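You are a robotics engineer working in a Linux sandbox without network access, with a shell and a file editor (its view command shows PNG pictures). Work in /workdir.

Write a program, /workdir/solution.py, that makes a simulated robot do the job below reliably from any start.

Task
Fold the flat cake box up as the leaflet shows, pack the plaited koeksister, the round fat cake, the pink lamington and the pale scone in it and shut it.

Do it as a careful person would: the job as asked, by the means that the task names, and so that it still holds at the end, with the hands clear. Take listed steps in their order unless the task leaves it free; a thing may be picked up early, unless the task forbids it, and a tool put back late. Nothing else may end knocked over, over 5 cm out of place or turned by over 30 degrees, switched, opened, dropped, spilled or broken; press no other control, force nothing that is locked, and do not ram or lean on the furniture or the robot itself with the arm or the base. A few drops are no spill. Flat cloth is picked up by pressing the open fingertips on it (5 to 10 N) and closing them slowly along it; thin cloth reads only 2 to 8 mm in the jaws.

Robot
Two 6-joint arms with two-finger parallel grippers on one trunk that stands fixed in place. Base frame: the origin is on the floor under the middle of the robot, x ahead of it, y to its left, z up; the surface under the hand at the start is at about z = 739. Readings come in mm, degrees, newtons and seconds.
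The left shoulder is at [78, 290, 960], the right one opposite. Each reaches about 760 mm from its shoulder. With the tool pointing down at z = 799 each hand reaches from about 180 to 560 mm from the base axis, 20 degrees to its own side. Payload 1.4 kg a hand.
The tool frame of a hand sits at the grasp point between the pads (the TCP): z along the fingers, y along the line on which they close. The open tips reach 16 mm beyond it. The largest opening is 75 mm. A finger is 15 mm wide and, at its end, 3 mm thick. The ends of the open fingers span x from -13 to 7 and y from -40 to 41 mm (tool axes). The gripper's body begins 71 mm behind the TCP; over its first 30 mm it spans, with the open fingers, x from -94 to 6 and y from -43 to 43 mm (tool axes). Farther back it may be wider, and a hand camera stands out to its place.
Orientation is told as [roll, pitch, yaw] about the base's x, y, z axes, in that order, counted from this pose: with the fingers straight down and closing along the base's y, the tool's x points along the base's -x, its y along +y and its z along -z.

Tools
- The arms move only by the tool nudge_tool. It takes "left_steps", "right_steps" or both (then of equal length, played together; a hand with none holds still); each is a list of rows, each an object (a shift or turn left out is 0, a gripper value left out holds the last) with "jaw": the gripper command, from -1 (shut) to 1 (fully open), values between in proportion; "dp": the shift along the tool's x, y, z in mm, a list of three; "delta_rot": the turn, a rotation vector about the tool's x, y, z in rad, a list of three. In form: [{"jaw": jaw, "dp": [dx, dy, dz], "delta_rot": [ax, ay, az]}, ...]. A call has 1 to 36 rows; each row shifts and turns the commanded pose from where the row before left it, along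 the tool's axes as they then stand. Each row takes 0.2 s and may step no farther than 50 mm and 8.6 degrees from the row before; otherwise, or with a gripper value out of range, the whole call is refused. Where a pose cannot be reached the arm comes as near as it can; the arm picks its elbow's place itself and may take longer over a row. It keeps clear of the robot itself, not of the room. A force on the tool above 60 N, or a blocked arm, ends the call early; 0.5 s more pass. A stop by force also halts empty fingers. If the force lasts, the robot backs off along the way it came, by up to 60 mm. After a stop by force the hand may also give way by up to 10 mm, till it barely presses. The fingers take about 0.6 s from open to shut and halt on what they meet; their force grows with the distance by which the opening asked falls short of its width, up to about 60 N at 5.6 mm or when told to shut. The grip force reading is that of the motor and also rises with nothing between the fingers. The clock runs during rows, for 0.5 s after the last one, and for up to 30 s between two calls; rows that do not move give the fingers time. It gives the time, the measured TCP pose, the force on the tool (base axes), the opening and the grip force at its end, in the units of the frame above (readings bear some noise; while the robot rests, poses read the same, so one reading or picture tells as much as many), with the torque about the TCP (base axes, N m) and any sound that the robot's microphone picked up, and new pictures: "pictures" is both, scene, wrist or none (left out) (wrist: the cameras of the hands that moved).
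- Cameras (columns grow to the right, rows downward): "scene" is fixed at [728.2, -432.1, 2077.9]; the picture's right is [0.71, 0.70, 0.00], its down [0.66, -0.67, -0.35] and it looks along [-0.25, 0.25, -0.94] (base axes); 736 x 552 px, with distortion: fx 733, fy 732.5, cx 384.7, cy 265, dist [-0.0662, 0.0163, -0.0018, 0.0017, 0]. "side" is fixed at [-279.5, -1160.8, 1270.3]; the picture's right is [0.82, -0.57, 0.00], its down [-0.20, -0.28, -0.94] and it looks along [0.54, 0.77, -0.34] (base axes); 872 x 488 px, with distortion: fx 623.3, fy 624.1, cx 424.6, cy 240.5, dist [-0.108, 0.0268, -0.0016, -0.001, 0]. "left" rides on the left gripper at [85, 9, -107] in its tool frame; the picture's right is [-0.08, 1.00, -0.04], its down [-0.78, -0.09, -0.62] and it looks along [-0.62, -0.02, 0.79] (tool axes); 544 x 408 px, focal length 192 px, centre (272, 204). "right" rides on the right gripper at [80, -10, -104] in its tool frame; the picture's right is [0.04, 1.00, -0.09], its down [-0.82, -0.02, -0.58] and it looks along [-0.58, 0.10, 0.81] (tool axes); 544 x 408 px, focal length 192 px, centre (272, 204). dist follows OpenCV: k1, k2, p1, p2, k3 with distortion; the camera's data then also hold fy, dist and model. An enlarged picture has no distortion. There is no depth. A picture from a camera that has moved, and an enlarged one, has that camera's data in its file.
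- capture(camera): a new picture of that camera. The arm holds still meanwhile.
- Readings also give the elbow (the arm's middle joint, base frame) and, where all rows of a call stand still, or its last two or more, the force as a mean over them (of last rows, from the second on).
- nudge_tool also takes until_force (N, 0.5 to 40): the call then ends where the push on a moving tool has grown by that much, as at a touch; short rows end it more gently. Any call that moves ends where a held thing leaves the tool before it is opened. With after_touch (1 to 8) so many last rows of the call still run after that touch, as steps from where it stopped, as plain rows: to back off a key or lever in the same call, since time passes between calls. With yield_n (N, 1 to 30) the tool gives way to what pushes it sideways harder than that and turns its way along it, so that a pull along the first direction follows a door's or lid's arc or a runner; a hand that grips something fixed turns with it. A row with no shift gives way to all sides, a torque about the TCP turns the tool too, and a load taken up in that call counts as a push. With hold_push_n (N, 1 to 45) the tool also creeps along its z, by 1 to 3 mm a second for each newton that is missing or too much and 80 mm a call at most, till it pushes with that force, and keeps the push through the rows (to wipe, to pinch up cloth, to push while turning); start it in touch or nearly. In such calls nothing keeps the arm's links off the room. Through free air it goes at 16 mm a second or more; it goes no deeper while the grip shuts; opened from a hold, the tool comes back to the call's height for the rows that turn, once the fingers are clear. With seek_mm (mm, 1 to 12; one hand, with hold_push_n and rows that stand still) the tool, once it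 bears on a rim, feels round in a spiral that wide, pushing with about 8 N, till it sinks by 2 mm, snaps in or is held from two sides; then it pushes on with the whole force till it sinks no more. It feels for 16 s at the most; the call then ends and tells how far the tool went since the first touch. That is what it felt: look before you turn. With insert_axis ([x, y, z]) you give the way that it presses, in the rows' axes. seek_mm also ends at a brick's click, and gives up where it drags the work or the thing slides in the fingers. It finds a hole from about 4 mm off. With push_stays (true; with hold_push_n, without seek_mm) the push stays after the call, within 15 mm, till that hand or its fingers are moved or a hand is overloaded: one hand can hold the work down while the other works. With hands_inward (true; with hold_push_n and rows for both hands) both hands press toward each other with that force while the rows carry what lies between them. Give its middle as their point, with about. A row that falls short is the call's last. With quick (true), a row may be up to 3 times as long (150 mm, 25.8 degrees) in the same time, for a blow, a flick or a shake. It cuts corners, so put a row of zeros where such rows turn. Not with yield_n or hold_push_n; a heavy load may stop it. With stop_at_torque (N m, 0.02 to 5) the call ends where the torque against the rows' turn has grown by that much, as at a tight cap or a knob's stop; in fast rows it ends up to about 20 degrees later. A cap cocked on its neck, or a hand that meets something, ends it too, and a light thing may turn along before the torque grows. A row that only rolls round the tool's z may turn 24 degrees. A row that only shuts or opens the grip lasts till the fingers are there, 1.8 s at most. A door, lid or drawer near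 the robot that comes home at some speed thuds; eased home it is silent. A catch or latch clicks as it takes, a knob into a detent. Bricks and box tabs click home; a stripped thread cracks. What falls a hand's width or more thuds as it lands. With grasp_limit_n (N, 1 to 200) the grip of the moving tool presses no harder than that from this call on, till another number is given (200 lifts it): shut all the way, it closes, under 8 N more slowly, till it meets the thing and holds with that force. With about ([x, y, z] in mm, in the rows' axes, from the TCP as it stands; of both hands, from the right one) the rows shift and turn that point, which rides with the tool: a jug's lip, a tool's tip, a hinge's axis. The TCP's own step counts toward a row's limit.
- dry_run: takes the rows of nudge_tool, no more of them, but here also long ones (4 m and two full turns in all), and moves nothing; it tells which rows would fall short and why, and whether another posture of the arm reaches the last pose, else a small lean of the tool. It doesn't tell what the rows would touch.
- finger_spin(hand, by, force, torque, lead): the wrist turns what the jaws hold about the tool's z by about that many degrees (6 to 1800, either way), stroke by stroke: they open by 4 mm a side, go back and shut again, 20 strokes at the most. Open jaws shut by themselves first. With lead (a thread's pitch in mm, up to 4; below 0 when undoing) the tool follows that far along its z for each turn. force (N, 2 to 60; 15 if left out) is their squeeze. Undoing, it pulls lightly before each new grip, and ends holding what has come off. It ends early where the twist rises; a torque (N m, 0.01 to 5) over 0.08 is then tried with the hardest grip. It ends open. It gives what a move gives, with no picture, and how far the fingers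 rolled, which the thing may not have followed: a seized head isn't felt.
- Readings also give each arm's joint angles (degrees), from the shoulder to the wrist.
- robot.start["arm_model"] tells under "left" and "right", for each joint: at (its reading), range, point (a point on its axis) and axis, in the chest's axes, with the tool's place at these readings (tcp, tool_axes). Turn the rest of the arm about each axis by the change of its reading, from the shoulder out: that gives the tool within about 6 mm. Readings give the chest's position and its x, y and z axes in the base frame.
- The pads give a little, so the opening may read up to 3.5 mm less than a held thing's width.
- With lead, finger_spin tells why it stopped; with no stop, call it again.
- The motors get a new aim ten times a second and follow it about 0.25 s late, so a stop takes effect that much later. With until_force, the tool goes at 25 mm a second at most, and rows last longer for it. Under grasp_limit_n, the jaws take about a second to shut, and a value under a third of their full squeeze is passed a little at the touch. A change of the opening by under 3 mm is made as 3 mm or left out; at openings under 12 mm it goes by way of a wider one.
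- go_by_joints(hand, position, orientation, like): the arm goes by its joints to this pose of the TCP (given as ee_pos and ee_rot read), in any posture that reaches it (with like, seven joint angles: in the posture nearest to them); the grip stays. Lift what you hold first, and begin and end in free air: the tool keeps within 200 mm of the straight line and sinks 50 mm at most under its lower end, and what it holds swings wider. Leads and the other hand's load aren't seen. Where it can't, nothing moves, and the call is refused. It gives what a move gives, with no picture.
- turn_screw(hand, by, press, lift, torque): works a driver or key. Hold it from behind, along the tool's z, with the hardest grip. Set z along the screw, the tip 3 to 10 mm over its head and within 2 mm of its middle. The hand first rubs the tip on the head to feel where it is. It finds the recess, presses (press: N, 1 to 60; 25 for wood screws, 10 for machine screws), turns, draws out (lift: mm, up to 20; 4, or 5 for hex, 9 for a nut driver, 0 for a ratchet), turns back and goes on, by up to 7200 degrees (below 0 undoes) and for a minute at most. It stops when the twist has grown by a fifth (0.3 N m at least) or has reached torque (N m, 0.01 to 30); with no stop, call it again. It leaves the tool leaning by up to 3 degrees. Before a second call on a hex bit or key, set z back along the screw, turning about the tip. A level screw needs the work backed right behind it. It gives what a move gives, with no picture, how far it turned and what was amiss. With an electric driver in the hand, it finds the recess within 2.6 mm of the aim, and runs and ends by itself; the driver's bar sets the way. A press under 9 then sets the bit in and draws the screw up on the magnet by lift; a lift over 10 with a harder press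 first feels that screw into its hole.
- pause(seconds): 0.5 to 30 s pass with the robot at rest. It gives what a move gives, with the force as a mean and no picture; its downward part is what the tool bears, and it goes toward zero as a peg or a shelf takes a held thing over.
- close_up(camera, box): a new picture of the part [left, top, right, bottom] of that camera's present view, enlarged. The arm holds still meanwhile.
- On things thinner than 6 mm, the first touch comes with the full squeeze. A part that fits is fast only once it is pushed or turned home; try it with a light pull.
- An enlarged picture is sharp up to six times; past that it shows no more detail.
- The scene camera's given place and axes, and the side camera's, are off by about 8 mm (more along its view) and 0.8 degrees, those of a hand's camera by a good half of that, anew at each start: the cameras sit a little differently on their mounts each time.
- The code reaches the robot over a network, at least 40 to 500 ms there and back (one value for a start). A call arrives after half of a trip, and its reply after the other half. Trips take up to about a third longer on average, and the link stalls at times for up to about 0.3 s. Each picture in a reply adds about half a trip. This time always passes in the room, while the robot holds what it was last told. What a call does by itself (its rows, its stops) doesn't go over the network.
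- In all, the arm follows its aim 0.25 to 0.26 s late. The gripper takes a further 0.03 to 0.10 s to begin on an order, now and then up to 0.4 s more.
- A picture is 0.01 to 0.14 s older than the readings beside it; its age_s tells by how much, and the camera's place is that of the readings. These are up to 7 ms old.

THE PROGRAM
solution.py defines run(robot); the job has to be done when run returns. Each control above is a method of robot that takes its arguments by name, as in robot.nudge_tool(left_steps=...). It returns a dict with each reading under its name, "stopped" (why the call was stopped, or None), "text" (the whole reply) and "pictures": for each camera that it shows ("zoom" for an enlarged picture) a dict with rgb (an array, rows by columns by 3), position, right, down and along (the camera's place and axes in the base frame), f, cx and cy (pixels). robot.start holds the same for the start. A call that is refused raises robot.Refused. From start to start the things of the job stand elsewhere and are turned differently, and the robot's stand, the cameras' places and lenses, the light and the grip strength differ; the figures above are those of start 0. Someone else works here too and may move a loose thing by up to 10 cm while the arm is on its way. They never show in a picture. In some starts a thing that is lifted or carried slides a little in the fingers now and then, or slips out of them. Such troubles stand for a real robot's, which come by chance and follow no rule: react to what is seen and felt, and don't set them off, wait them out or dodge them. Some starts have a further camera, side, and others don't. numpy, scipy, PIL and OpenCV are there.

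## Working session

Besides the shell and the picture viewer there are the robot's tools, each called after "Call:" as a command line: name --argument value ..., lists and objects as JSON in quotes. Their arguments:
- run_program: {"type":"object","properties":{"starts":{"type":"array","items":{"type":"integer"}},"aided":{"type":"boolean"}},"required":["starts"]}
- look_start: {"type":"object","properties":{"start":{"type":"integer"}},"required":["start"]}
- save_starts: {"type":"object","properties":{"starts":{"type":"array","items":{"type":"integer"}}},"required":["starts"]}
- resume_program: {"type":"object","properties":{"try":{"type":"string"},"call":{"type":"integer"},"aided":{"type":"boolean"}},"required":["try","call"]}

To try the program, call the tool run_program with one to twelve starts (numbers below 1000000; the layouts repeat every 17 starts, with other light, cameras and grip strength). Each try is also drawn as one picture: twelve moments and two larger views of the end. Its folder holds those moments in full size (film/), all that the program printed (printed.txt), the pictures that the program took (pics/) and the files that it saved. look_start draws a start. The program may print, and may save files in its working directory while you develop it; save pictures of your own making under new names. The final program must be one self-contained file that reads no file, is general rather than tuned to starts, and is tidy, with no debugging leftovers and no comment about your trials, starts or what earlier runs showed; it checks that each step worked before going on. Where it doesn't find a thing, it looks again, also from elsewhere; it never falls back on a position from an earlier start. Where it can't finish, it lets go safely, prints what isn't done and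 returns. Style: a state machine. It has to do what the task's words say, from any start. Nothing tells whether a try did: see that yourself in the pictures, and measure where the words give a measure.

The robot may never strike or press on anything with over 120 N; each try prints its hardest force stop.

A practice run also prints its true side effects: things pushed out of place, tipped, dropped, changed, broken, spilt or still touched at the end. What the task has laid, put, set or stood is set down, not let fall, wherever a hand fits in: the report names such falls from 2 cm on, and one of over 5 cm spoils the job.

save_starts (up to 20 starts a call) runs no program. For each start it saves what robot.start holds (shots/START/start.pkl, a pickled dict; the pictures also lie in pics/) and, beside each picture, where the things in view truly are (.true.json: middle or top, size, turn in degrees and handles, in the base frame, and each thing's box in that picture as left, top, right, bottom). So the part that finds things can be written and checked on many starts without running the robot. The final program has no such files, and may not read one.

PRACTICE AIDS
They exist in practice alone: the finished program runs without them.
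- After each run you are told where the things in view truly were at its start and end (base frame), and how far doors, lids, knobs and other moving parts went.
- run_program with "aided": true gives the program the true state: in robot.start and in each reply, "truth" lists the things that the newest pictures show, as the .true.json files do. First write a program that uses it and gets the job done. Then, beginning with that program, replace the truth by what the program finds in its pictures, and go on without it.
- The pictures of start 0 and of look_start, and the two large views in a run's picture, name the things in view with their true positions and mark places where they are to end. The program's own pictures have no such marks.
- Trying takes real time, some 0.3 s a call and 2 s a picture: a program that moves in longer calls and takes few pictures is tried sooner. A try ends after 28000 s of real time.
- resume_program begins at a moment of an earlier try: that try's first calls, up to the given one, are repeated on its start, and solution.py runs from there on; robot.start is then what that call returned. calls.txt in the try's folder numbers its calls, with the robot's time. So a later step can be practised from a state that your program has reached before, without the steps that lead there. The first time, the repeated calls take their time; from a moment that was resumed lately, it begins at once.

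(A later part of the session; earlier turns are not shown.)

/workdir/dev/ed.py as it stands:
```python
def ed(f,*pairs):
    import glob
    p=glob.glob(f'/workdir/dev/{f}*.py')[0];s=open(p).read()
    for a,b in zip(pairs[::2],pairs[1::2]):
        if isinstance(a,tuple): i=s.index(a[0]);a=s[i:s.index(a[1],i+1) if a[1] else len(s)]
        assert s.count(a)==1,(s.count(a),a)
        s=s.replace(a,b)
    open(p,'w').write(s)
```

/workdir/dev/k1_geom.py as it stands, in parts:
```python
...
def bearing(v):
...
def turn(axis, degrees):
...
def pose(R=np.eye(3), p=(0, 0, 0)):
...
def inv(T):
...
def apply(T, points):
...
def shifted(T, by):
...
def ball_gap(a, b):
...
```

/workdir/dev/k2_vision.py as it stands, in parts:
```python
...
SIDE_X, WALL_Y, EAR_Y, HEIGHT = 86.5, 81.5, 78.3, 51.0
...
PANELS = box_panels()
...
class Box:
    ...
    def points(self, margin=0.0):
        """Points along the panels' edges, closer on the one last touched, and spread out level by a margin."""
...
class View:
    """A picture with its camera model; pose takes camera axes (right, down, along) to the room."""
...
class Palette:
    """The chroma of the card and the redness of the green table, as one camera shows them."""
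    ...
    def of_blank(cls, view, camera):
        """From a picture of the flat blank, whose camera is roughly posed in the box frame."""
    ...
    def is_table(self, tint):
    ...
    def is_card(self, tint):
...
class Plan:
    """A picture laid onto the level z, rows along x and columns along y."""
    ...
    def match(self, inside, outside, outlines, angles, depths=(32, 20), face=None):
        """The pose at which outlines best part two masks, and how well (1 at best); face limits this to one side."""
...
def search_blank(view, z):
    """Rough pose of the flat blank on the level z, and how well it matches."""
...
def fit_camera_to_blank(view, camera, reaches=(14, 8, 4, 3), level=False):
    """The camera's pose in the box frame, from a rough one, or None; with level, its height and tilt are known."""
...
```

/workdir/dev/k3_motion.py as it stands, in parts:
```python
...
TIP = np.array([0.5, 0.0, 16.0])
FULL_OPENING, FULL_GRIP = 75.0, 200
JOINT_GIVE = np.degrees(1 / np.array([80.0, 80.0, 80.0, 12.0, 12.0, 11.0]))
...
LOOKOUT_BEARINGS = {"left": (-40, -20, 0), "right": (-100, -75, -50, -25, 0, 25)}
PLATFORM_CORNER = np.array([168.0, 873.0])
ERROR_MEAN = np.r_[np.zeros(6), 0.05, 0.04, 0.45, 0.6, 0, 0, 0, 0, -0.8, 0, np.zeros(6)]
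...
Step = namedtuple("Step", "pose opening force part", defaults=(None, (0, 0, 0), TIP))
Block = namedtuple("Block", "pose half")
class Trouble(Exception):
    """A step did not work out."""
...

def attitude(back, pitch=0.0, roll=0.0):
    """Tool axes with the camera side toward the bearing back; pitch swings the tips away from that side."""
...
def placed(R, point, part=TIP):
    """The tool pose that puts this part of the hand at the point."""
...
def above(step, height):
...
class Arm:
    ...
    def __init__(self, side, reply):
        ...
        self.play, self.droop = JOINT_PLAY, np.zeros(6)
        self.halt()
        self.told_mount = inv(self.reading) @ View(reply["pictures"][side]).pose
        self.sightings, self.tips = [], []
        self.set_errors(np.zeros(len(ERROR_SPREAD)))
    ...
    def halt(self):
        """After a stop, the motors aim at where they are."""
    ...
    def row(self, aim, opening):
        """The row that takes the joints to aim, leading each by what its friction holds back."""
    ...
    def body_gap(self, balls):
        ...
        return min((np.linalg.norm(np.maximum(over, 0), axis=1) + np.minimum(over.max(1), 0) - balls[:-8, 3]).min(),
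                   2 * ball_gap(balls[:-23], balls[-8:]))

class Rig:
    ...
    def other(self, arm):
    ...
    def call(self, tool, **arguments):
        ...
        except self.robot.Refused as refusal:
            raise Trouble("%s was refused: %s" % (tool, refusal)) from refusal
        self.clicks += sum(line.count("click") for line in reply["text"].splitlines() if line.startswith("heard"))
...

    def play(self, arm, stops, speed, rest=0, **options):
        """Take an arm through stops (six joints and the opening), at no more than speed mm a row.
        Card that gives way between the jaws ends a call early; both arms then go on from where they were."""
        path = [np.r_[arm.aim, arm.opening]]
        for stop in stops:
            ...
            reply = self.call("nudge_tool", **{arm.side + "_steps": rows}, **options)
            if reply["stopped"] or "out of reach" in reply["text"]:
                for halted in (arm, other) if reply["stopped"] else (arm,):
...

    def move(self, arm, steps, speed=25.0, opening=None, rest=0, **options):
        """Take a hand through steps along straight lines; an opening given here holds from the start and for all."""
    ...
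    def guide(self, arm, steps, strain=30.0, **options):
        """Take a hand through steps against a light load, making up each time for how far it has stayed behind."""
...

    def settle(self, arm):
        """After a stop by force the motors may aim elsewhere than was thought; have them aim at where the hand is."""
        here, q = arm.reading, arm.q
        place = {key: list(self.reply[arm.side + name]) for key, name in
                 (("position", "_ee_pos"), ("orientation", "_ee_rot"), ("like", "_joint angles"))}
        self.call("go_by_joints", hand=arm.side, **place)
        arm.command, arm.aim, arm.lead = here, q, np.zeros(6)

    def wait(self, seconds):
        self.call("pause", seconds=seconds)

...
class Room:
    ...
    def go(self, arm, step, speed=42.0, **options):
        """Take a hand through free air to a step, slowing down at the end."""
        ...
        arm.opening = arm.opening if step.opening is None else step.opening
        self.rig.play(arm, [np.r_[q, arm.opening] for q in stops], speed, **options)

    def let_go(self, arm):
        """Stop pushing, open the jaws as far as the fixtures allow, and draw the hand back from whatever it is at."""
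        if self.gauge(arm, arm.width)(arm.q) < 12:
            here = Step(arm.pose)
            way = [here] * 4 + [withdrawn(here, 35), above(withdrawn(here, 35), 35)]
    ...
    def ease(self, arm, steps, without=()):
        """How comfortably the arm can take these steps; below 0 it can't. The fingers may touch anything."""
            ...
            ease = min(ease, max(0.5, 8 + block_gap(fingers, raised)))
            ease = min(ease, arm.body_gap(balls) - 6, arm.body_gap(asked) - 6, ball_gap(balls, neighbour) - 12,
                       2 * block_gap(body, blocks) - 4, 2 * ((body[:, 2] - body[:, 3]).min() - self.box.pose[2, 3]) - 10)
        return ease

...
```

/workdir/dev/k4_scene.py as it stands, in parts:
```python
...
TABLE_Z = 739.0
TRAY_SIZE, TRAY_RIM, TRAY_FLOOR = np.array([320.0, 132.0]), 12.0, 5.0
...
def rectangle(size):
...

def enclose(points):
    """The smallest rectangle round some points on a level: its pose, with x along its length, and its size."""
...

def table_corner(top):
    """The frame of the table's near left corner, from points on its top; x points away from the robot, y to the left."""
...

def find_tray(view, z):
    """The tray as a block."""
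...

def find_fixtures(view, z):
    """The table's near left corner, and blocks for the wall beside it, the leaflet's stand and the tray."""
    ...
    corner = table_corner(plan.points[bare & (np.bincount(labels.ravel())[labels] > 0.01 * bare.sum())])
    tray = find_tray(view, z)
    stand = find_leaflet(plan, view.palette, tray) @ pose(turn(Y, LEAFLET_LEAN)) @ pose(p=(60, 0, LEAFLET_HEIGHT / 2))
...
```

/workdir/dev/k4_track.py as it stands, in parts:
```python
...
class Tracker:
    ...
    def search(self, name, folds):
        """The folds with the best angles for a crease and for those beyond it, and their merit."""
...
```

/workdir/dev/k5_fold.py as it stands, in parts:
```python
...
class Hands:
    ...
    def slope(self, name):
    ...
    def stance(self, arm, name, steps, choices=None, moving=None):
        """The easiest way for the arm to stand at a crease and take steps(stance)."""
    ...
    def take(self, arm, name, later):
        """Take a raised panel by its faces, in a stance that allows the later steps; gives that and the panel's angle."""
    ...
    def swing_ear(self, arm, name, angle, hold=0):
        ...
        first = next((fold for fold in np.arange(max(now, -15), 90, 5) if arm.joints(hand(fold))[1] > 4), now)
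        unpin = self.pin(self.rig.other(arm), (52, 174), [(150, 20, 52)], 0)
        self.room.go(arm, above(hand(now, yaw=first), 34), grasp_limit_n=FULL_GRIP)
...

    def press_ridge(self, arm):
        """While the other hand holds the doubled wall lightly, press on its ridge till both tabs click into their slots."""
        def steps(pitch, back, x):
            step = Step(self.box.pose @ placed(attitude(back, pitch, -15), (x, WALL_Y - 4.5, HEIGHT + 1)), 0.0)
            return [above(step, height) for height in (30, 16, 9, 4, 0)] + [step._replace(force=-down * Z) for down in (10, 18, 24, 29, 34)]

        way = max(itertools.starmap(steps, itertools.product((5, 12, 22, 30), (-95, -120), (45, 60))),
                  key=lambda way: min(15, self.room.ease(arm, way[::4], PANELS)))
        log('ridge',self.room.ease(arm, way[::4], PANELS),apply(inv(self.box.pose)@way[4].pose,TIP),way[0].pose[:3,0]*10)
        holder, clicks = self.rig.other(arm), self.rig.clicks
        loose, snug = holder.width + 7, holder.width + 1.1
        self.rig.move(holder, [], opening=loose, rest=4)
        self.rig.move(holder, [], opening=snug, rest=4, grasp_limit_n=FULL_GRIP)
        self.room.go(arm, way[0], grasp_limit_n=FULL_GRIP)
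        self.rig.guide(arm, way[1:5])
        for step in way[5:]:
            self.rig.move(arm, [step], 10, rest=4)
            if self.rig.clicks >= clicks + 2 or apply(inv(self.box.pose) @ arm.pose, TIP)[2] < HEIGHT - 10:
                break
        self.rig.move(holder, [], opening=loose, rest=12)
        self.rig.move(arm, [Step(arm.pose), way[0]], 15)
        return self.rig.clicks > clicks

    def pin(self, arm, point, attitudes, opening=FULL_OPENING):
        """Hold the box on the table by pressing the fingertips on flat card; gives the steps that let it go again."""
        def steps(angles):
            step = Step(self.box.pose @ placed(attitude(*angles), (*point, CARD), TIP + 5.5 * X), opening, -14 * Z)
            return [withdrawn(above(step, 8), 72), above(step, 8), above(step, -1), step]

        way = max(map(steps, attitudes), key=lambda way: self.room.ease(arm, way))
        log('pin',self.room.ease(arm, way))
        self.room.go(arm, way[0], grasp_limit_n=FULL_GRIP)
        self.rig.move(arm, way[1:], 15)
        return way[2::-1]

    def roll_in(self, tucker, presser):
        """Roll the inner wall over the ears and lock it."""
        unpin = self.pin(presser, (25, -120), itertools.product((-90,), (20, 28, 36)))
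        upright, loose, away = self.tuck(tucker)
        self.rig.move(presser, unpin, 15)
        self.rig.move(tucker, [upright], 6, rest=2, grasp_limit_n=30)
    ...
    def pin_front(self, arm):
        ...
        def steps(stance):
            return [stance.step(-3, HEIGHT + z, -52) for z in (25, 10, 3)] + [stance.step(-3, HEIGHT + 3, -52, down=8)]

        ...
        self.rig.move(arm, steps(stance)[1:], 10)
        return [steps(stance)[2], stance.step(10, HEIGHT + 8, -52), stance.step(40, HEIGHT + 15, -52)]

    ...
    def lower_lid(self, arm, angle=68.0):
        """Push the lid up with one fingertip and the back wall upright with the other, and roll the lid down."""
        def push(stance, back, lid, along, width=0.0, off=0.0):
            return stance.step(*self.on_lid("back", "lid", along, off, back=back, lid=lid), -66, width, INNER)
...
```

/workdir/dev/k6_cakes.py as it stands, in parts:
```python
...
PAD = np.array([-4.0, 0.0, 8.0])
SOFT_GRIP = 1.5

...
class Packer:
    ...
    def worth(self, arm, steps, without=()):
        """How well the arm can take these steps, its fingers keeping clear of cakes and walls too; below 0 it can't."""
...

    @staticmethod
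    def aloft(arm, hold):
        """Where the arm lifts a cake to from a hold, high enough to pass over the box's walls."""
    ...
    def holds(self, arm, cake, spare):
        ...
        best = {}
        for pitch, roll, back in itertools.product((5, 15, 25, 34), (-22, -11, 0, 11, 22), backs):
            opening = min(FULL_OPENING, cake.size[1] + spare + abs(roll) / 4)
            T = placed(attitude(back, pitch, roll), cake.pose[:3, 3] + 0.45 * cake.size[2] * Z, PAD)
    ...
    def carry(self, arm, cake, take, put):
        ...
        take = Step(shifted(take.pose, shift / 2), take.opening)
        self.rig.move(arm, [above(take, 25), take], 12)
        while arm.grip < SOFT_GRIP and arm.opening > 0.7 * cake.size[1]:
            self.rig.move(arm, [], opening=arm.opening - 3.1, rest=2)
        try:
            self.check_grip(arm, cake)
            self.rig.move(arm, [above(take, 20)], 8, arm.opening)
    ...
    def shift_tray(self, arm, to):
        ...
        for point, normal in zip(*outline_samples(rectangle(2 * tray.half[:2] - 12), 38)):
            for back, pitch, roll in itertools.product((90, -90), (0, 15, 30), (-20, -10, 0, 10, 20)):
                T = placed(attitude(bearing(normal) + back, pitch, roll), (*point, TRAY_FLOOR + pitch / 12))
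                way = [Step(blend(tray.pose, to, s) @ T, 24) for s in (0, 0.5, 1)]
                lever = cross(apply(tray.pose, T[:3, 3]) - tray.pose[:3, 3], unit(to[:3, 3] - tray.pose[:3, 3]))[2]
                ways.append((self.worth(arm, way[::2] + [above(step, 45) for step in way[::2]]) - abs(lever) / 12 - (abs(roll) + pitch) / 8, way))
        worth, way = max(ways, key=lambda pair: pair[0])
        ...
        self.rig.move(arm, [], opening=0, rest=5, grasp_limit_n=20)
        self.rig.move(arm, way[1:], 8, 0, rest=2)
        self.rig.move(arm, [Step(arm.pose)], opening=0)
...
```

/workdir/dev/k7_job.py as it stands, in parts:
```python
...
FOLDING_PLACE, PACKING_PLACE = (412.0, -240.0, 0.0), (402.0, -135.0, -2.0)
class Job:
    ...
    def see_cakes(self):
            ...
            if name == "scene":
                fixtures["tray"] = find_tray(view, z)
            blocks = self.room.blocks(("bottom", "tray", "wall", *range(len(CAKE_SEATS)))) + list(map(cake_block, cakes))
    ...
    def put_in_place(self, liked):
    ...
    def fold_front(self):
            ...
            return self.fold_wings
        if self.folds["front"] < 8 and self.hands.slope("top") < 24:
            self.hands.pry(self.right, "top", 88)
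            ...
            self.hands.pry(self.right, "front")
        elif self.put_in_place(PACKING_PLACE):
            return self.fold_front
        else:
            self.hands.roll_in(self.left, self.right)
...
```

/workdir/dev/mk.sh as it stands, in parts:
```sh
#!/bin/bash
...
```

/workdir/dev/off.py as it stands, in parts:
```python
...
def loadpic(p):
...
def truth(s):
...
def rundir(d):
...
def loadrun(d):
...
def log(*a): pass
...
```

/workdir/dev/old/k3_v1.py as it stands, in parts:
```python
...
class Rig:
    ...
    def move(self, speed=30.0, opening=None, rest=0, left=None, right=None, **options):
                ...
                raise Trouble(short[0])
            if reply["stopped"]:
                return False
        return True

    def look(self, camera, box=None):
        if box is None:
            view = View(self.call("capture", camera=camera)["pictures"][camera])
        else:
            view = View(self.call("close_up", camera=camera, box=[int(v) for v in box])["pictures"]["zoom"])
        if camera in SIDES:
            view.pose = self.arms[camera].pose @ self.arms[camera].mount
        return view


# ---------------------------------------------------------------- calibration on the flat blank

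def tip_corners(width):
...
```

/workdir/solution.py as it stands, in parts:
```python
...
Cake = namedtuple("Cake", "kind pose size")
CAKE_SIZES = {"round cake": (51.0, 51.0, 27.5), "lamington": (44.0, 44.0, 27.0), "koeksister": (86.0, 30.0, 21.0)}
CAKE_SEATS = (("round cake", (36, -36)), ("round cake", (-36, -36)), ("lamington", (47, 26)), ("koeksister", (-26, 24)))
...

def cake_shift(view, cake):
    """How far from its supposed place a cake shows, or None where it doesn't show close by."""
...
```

View /workdir/pics/m.png

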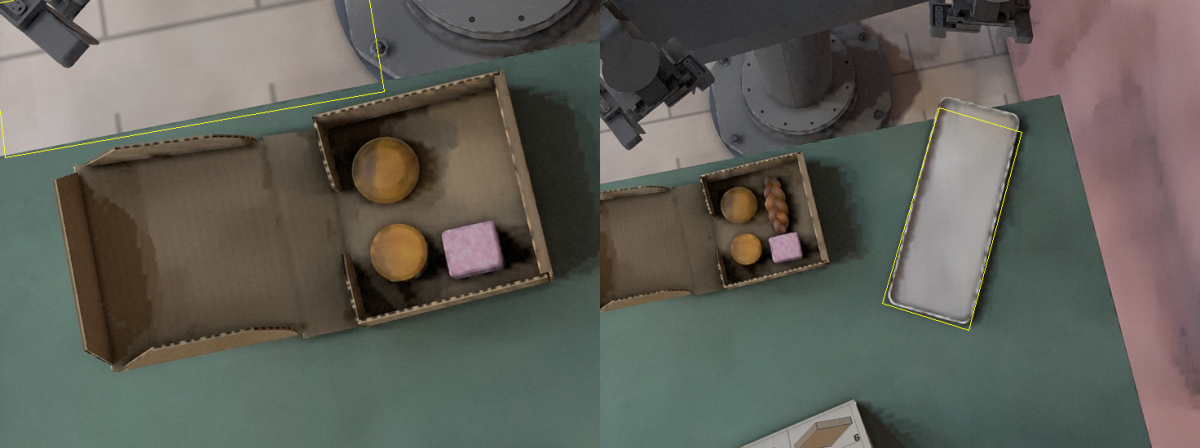

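```bash
cd /workdir && python3 - <<'E'
exec(open('dev/ed.py').read())
ed('k3','''FULL_OPENING, FULL_GRIP = 75.0, 200''','''SHUT, FULL_OPENING, FULL_GRIP = 3.0, 75.0, 200''',
'''        self.halt()
        self.told''','''        self.halt()
        self.sure = True
        self.told''',
('''    def play(self, arm''','''        path = [np.r_'''),'''    def play(self, arm, stops, speed, rest=0, tries=4, **options):
        """Take an arm through stops (six joints and the opening), at no more than speed mm a row.

        What gives way between the jaws ends a call early; both arms then go on from where they were."""
''',
('''            if reply["stopped"] or''','''    def move('''),'''            if reply["stopped"]:
                for halted in (arm, other):
                    halted.halt()
                    self.settle(halted)
                gave_way = re.search(r"row (\\d+).*left the tool", reply["stopped"])
                if not gave_way:
                    raise Trouble(reply["stopped"])
                self.play(other, [other_stop], 20)
                if not tries:
                    raise GaveWay("what the jaws hold keeps giving way")
                return self.play(arm, path[first + int(gave_way[1]) - 1:], speed, tries=tries - 1, **options)
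            if "out of reach" in reply["text"]:
                self.settle(arm)
                raise Trouble("the %s arm fell short" % arm.side)

''',
('''    def settle(self''','''    def wait('''),'''    def settle(self, arm):
        """After a call that was cut short, the motors may aim elsewhere than was thought; have them aim at where the hand is."""
        here, q, arm.sure = arm.reading, arm.q, False
        place = {key: list(self.reply[arm.side + name]) for key, name in
                 (("position", "_ee_pos"), ("orientation", "_ee_rot"), ("like", "_joint angles"))}
        with contextlib.suppress(Trouble):
            self.call("go_by_joints", hand=arm.side, **place)
            arm.command, arm.aim, arm.lead, arm.sure = here, q, np.zeros(6), True

''',
'''def attitude(''','''class GaveWay(Trouble):
    """A move was given up, as it was ended early time and again."""


def attitude(''',
'''            raise Trouble("%s was refused''','''            log('REFUSED',refusal)
            raise Trouble("%s was refused''',
'''        self.rig.play(arm, [np.r_[q, arm.opening] for q in stops], speed, **options)
''','''        self.rig.play(arm, [np.r_[q, arm.opening] for q in stops], speed, **options)
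        if not arm.sure:
            arm.halt()
            self.rig.settle(arm)
            self.rig.move(arm, [step])
''',
'''ball_gap(balls, neighbour) - 12,
''','''ball_gap(balls, neighbour) - 12,
                       ball_gap(asked[-LINK_BALLS:], neighbour[-LINK_BALLS:]) - 35,
''','balls[:-23]','balls[:-LINK_BALLS]','PLATFORM_CORNER = ','LINK_BALLS = 23\nPLATFORM_CORNER = ')
ed('k5',('''    def press_ridge(''','''    def pin('''),'''    def press_ridge(self, arm):
        """Press on the doubled wall's ridge till both tabs click into their slots. The other hand holds the wall by turns
        loosely, which lets the top crease give, and snugly, which keeps the tabs over the slots."""
        def steps(angles, x):
            tip = TIP + SHUT / 2 * np.sign(angles[2]) * Y
            step = Step(self.box.pose @ placed(attitude(*angles), (x, WALL_Y - 4.5, HEIGHT + 1), tip), SHUT)
            return [above(step, height) for height in (30, 16, 9, 4, 0)] + [step._replace(force=-down * Z) for down in (10, 18, 24, 29)]

        def hold(opening, rest=4):
            self.rig.move(holder, [], opening=opening, rest=rest)

        def press():
            self.rig.guide(arm, way[2:5])
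            with contextlib.suppress(GaveWay):
                for step in way[5:]:
                    self.rig.move(arm, [step], 10, rest=3)
                    if self.rig.clicks >= clicks + 2 or apply(inv(self.box.pose) @ arm.pose, TIP)[2] < HEIGHT - 10:
                        break
                hold(loose, 10)
            self.rig.move(arm, [Step(arm.pose), way[1]], 15, SHUT)

        attitudes = (-120, 12, -15), (-130, 16, -28), (-140, 16, -34), (110, -12, 0), (125, -12, 0)
        way = max(itertools.starmap(steps, itertools.product(attitudes, (45, 62))),
                  key=lambda way: min(10, self.room.ease(arm, way[::4], PANELS)))
        log('ridge',self.room.ease(arm, way[::4], PANELS),apply(inv(self.box.pose)@way[4].pose,TIP),way[0].pose[:3,0]*10)
        holder, clicks = self.rig.other(arm), self.rig.clicks
        loose, thickness = min(holder.width + 8, 17.5), min(holder.width, 9.2)
        hold(loose)
        self.rig.move(holder, [], rest=2, grasp_limit_n=FULL_GRIP)
        self.room.go(arm, way[0], grasp_limit_n=FULL_GRIP)
        self.rig.move(arm, way[1:2], 10)
        for opening in (loose, *(thickness + more for more in (0.4, -0.4, 1.0, 0))):
            hold(opening)
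            press()
            if self.rig.clicks >= clicks + 2:
                break
        self.rig.move(arm, way[:1])
        return self.rig.clicks > clicks

''','[(150, 20, 52)], 0)','[(150, 20, 52)], 2 * SHUT)',
'''stance.step(-3, HEIGHT + z, -52) for z in (25, 10, 3)] + [stance.step(-3, HEIGHT + 3, -52, down=8)]''','''stance.step(-3, HEIGHT + z, -52, SHUT) for z in (25, 10, 4)] + [stance.step(-3, HEIGHT + 4, -52, SHUT, down=8)]''',
'''stance.step(10, HEIGHT + 8, -52), stance.step(40, HEIGHT + 15, -52)''','''stance.step(10, HEIGHT + 9, -52, SHUT), stance.step(40, HEIGHT + 15, -52, SHUT)''',
'along, width=0.0, off','along, width=SHUT, off')
ed('k7','''        if self.folds["front"] < 8 and self.hands.slope("top") < 24:''','''        if self.put_in_place(FOLDING_PLACE if self.folds["front"] < 42 else PACKING_PLACE):
            return self.fold_front
        if self.folds["front"] < 8 and self.hands.slope("top") < 24:''','''        elif self.put_in_place(PACKING_PLACE):
            return self.fold_front
''','','find_tray(view, z)','find_tray(view, self.corner, fixtures["tray"])')
ed('k4_s',('def find_tray','def find_fixtures'),'''def find_tray(view, corner, before=None):
    """The tray as a block; one that was seen before keeps its size."""
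    plan = Plan(view, corner[2, 3] + TRAY_RIM)
    plan.shown &= (apply(inv(corner), plan.points)[..., :2] * (1, -1) > 4).all(-1)
    size, leeway = (2 * before.half[:2] - 4, 8) if before else (TRAY_SIZE, (36, 16))
    bare = view.palette.is_table(plan.tint)
    pale = ~bare & ~view.palette.is_card(plan.tint) & (plan.rgb[..., 0] > np.median(plan.rgb[bare & plan.shown, 0]))
    pale |= plan.tint[..., 0] > view.palette.card[0] + 0.1
    frame, score = plan.match(pale, bare, [rectangle(size)], range(0, 180, 2), (70, 20))
    log('tray',score*10)
    if score < 0.35:
        raise Trouble("the tray isn't to be seen")
    near = plan.shown & (np.abs(apply(inv(frame), plan.points)[..., :2]) < size / 2 + (36, 16)).all(-1)
    outline, extent = enclose(plan.points[ndimage.binary_opening(near & ~bare, iterations=5)])
    if (np.abs(extent - size) < leeway).all():
        frame, size = outline, size if before else extent
    return Block(shifted(frame, -TRAY_RIM * Z), np.r_[size / 2 + 2, TRAY_RIM])


''','tray = find_tray(view, z)','tray = find_tray(view, corner)')
ed('k6','''        for pitch, roll, back in itertools.product((5, 15, 25, 34), (-22, -11, 0, 11, 22), backs):
''','''        rolls = (-22, -11, 0, 11, 22) if cake.kind == "lamington" else (-12, -6, 0, 6, 12)
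        for pitch, roll, back in itertools.product((5, 15, 25, 34), rolls, backs):
''',
('''        self.rig.move(arm, [above(take, 25), take], 12)''','''        try:'''),'''        self.rig.move(arm, [above(take, 25), take], 12)
        sink = abs(take.pose[2, 1]) * (take.opening - cake.size[1]) / 2
        self.rig.move(arm, [above(take, -sink)._replace(opening=cake.size[1] + 4)], 2)
        self.grip_softly(arm, 0.7 * cake.size[1])
''',
'''    @staticmethod
    def check_grip''','''    def grip_softly(self, arm, least):
        """Close the jaws step by step till they hold; small steps, which they can't take, go by way of a wider opening."""
        while arm.grip < SOFT_GRIP and arm.opening > least:
            for change in (-3.1,) if arm.grip < SOFT_GRIP / 4 else (3.1, -4.4):
                self.rig.move(arm, [], opening=arm.opening + change, rest=2)

    @staticmethod
    def check_grip''','SOFT_GRIP = 1.5','SOFT_GRIP = 1.8',
'''            for back, pitch, roll in itertools.product((90, -90), (0, 15, 30), (-20, -10, 0, 10, 20)):''','''            for back, pitch, roll, opening in itertools.product((90, -90), (0, 15, 30), (-20, -10, 0, 10, 20), (24, 44)):''',
'''@ T, 24) for''','''@ T, opening) for''',
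'''                ways.append((self.worth(arm, way[::2] + [above(step, 45) for step in way[::2]]) - abs(lever) / 12 - (abs(roll) + pitch) / 8, way))''',
'''                worth = self.worth(arm, way[::2] + [above(step, 45) for step in way[::2]])
                ways.append((worth - abs(lever) / 12 - pitch / 8 + opening * (0.15 - abs(roll) / 100), way))''',
'''        self.rig.move(arm, way[1:], 8, 0, rest=2)''','''        if arm.width < 1.5:
            raise Trouble("the tray's rim isn't in the fingers")
        self.rig.move(arm, way[1:], 8, 0, rest=2)''')
E
cat > /tmp/a.py <<'E'
exec(open('/workdir/dev/off.py').read())
print([(attitude(-130,16,r)@Y)[2] for r in (-28,28)])
for s in range(17):
    st=start(s);T=truth(s);v=View(st['pictures']['scene'])
    p=search_blank(v,TABLE_Z)[0];c=fit_camera_to_blank(v,inv(p)@v.pose)
    if c is None: continue
    v.pose=tbox(T['flat cake box'])@c;v.palette=Palette.of_blank(v,c)
    corner,F=find_fixtures(v,T['flat cake box']['centre'][2]-1.5);t=F['tray'];u=T.get('enamel cake tray')
    print(s,t.pose[:2,3].round(),round(bearing(t.pose[:,0])),(2*t.half[:2]-4).round(),u and (u['centre'][:2],u['size'][1::-1]),find_tray(v,corner,t).pose[:2,3].round())
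E
python3 /tmp/a.py
```

```text
[np.float64(0.4694715627858908), np.float64(-0.4694715627858908)]
0 [488. 141.] 40 [303. 142.] ([485.0, 144.0], [297.0, 134.0]) [488. 141.]
1 [702. -10.] 124 [326. 145.] None [702. -10.]
2 [560.  76.] 154 [320. 132.] None [560.  76.]
3 [615. 118.] 147 [348. 143.] None [615. 118.]
4 [511. 301.] 164 [340. 136.] ([509.0, 306.0], [336.0, 125.0]) [511. 301.]
5 [404.  84.] 96 [320. 132.] None [404.  84.]
6 [686. 196.] 49 [316. 137.] None [686. 196.]
7 [632. 236.] 50 [320. 132.] None [632. 236.]
8 [609. 127.] 139 [347. 143.] None [609. 127.]
9 [444.  92.] 176 [320. 132.] None [444.  92.]
10 [560. 200.] 170 [320. 132.] ([556.0, 208.0], [331.0, 135.0]) [560. 200.]
11 [512. 240.] 45 [339. 141.] None [512. 240.]
12 [708. 224.] 52 [320. 132.] None [708. 224.]
13 [440. 236.] 150 [320. 132.] ([439.0, 239.0], [318.0, 139.0]) [440. 236.]
14 [547. 281.] 45 [305. 127.] None [547. 281.]
15 [408. 232.] 94 [320. 132.] ([409.0, 232.0], [329.0, 128.0]) [408. 232.]
16 [368. 216.] 116 [320. 132.] ([413.0, 222.0], [342.0, 138.0]) [368. 216.]
```

```bash
cd /workdir && python3 - <<'E'
exec(open('dev/ed.py').read())
ed('k4_s',('def enclose','def table_corner'),'',
'''one that was seen before keeps its size."""''','''where a side of it doesn't show, its size is taken to be as before."""''',
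'''    size, leeway = (2 * before.half[:2] - 4, 8) if before else (TRAY_SIZE, (36, 16))''','''    size = 2 * before.half[:2] - 8 if before else TRAY_SIZE''',
('''    near = plan.shown & (np.abs''','def find_fixtures'),'''    local, votes = apply(inv(frame), plan.points[plan.shown])[:, :2], (1 * pale - bare)[plan.shown]

    def side(axis, sign):
        band = (np.abs(local[:, 1 - axis]) < 0.4 * size[1 - axis]) & (sign * local[:, axis] > 0)
        beyond = sign * local[band, axis] - size[axis] / 2
        return size[axis] / 2 + max(range(-26, 27), key=lambda more: votes[band][beyond < more].sum() - abs(more))

    low, high = (np.array([side(0, sign), side(1, sign)]) for sign in (-1, 1))
    return Block(frame @ pose(p=(*(high - low) / 2, -TRAY_RIM)), np.r_[(high + low) / 2 + 4, TRAY_RIM])


''')
E
grep -c enclose dev/k*.py | grep -v :0; cat > /tmp/a.py <<'E'
exec(open('/workdir/dev/off.py').read())
for run in ('058:0','060:1','060:2','060:3','060:5','060:9','060:12','057:8','058:1'):
    R=loadrun(run);job=loadstate(run,'look_over');c=job.rig.cameras['scene'];t=None
    rs=[r for r in R if 'pic' in r and r['kw']['camera']=='scene'];lg=open(rundir(run)+'/log.txt').read()
    alone=[r for r in rs if r['n']>450 and r['n']<len(R) and R[r['n']]['tool']!='close_up']
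    for r in [rs[0]]+alone[:1]+alone[-1:]:
        v=View(loadpic(r['pic']),c.palette);v.pose=c.pose;t=find_tray(v,job.corner,t)
        u=next((x['truth']['enamel cake tray'] for x in R[r['n']:] if 'enamel cake tray' in x['truth']),None)
        if u: d=inv(job.W@pose(turn(Z,u['yaw']+90),u['centre']))@t.pose;print(run,r['n'],d[:2,3].round(),round((bearing(d[:,0])+90)%180-90),(2*t.half[:2]-u['size'][1::-1]).round())
E
python3 /tmp/a.py
```

```text
058:0 3 [-1. -6.] -1 [11. 14.]
058:0 480 [ 1. -5.] -1 [11. 14.]
058:0 546 [ 1. -5.] -1 [10. 15.]
060:1 5 [-1. -4.] 0 [ 8. 11.]
060:2 5 [-1.  3.] 0 [11. 16.]
060:2 534 [-1.  2.] 0 [10. 17.]
060:2 676 [-2.  2.] 1 [12. 18.]
060:3 5 [1. 2.] -1 [ 6. 10.]
060:3 529 [-2.  2.] -1 [11. 11.]
060:3 719 [-2.  1.] -1 [12. 11.]
060:5 5 [ 3. -3.] 1 [15. 11.]
060:9 5 [-4. -5.] 0 [-1. 14.]
060:12 5 [-4.  6.] 0 [10. 11.]
057:8 3 [-1.  5.] -1 [ 9. 13.]
058:1 3 [-1. -4.] 0 [ 8. 11.]
058:1 494 [-1. -4.] 0 [ 8. 12.]
058:1 628 [-1. -3.] 1 [ 8. 12.]
```

```bash
cd /workdir && sed -i '/if not _STATE: job.recover()/d' dev/x5.py && python3 - <<'E'
exec(open('dev/ed.py').read())
ed('k7','''            with contextlib.suppress(Trouble):
                self.rig.settle(arm)
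''','''            self.rig.settle(arm)
''')
E
cat dev/res.py
for m in "060:12 fold_front7" "060:3 pack7" "060:3 pack"; do dev/mk.sh dev/x5.py; python3 dev/res.py $m; cat >> solution.py <<'E'
Job.see_box=lambda s,a=None:s.stand_aside(s.box.points(),a)
def main(robot):
    for a in job.rig.arms.values(): a.sure=True
    if job.next=='fold_front': job.fold_front()
    elif job.next=='pack':
        globals()['cake_shift']=lambda v,c:np.zeros(3)
        k=[k for k,b in job.room.fixtures.items() if isinstance(k,int) and b.half[0]>40][0];b=job.room.fixtures.pop(k);c=Cake('koeksister',shifted(b.pose,-10*Z),2*b.half)
        job.packer.carry(job.left,c,*job.packer.plan(job.left,c,job.box.pose@pose(p=(-26,24,3))))
    else:
        try: job.put_tray_back()
        except Trouble as e: print(e)
        job.see_box();job.shut()
E
python3 dev/fake.py 3; grep -v "^#" /tmp/fake/log.txt | tail -7 | cut -c1-150; done
```

```text
#!/usr/bin/env python3
# dev/res.py RUNPREFIX label : append the state at that mark to solution.py, print try and call
import sys,glob,pickle,os
d=sorted(glob.glob('/workdir/runs/'+sys.argv[1].replace(':','_start')+'*'))[0];n,s=pickle.load(open(d+'/marks.pkl','rb'))[sys.argv[2]]
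open('/workdir/solution.py','a').write(f'\n_STATE={s!r}\n');print(os.path.basename(d),n,len(s))
060_start12 290 16392
pin 19.2
stance front 10.4 [-50.   81.5   0. ] [-8.  0. -6.]
ridge 21.2 [43.7 77.7 52.4] [-5.4 -8.2 -2. ]
== end 353 cpu 1.4
060_start3 671 17084
^^
  File "/workdir/solution.py", line 2260, in main
    job.packer.carry(job.left,c,*job.packer.plan(job.left,c,job.box.pose@pose(p=(-26,24,3))))
    ~~~~~~~~~~~~~~~~^^^^^^^^^^^^^^^^^^^^^^^^^^^^^^^^^^^^^^^^^^^^^^^^^^^^^^^^^^^^^^^^^^^^^^^^^
TypeError: Value after * must be an iterable, not NoneType

    ~~~~^^^^^^^
  File "/workdir/solution.py", line 2260, in main
    job.packer.carry(job.left,c,*job.packer.plan(job.left,c,job.box.pose@pose(p=(-26,24,3))))
    ~~~~~~~~~~~~~~~~^^^^^^^^^^^^^^^^^^^^^^^^^^^^^^^^^^^^^^^^^^^^^^^^^^^^^^^^^^^^^^^^^^^^^^^^^
TypeError: Value after * must be an iterable, not NoneType

== end 671 cpu 0.6
060_start3 695 17068
the tray's rim isn't in the fingers
tray 35.7 [346.4 205.9 759.5] [  0.   0. -10.]
stance front 14.0 [ 0.  81.5  0. ] [-9.4  0.  -3.4]
stance back 14.0 [  0.  -81.5   0. ] [ 8.7 -0.  -5. ]
stance front 14.0 [ 0.  81.5  0. ] [-9.4  0.  -3.4]
== end 744 cpu 5.2
```

```bash
cd /workdir && dev/mk.sh dev/x5.py; python3 dev/res.py 060:3 pack7; cat >> solution.py <<'E'
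def main(robot):
    for a in job.rig.arms.values(): a.sure=True
    globals()['cake_shift']=lambda v,c:np.zeros(3)
    k=[k for k,b in job.room.fixtures.items() if isinstance(k,int) and b.half[0]>40][0];b=job.room.fixtures.pop(k);c=Cake('koeksister',shifted(b.pose,(-60,20,-10)),2*b.half)
    try: job.packer.carry(job.left,c,*job.packer.plan(job.left,c,job.box.pose@pose(p=(-26,24,3))))
    except Trouble as e: print(e)
E
python3 dev/fake.py 3; tail -12 /tmp/fake/log.txt | cut -c1-100; dev/mk.sh dev/x5.py; tail -2 solution.py | cut -c1-200
```

```text
060_start3 671 17084
the koeksister isn't in the fingers
plan koeksister 6 8 51.6
#672 t5 l[174 255 56] F[0 1 0] w52 |424,-134 y-3 F90 T79 I100 B28 Fl57 nS90 fS90 nFE90 fFE90 nBE92 f
#674 t7 l[173 255 8] F[0 1 0] w52
#675 t8 l[173 255 7] F[0 1 0] w34
#676 t9 l[173 255 7] F[0 1 0] w31
#677 t10 l[173 255 7] F[0 1 0] w28
#678 t12 l[173 255 7] F[0 1 0] w25
#679 t13 l[173 255 7] F[0 1 0] w22
#680 t14 l[173 255 7] F[0 1 0] w18
== end 680 cpu 0.8
        if n==STOP and job.next!=n: break
LIMIT={'fold_sides':18,'fold_ears':12,'fold_front':14,'fold_wings':16,'raise_back':8,'pack':12,'shut':3};STOP=None
```

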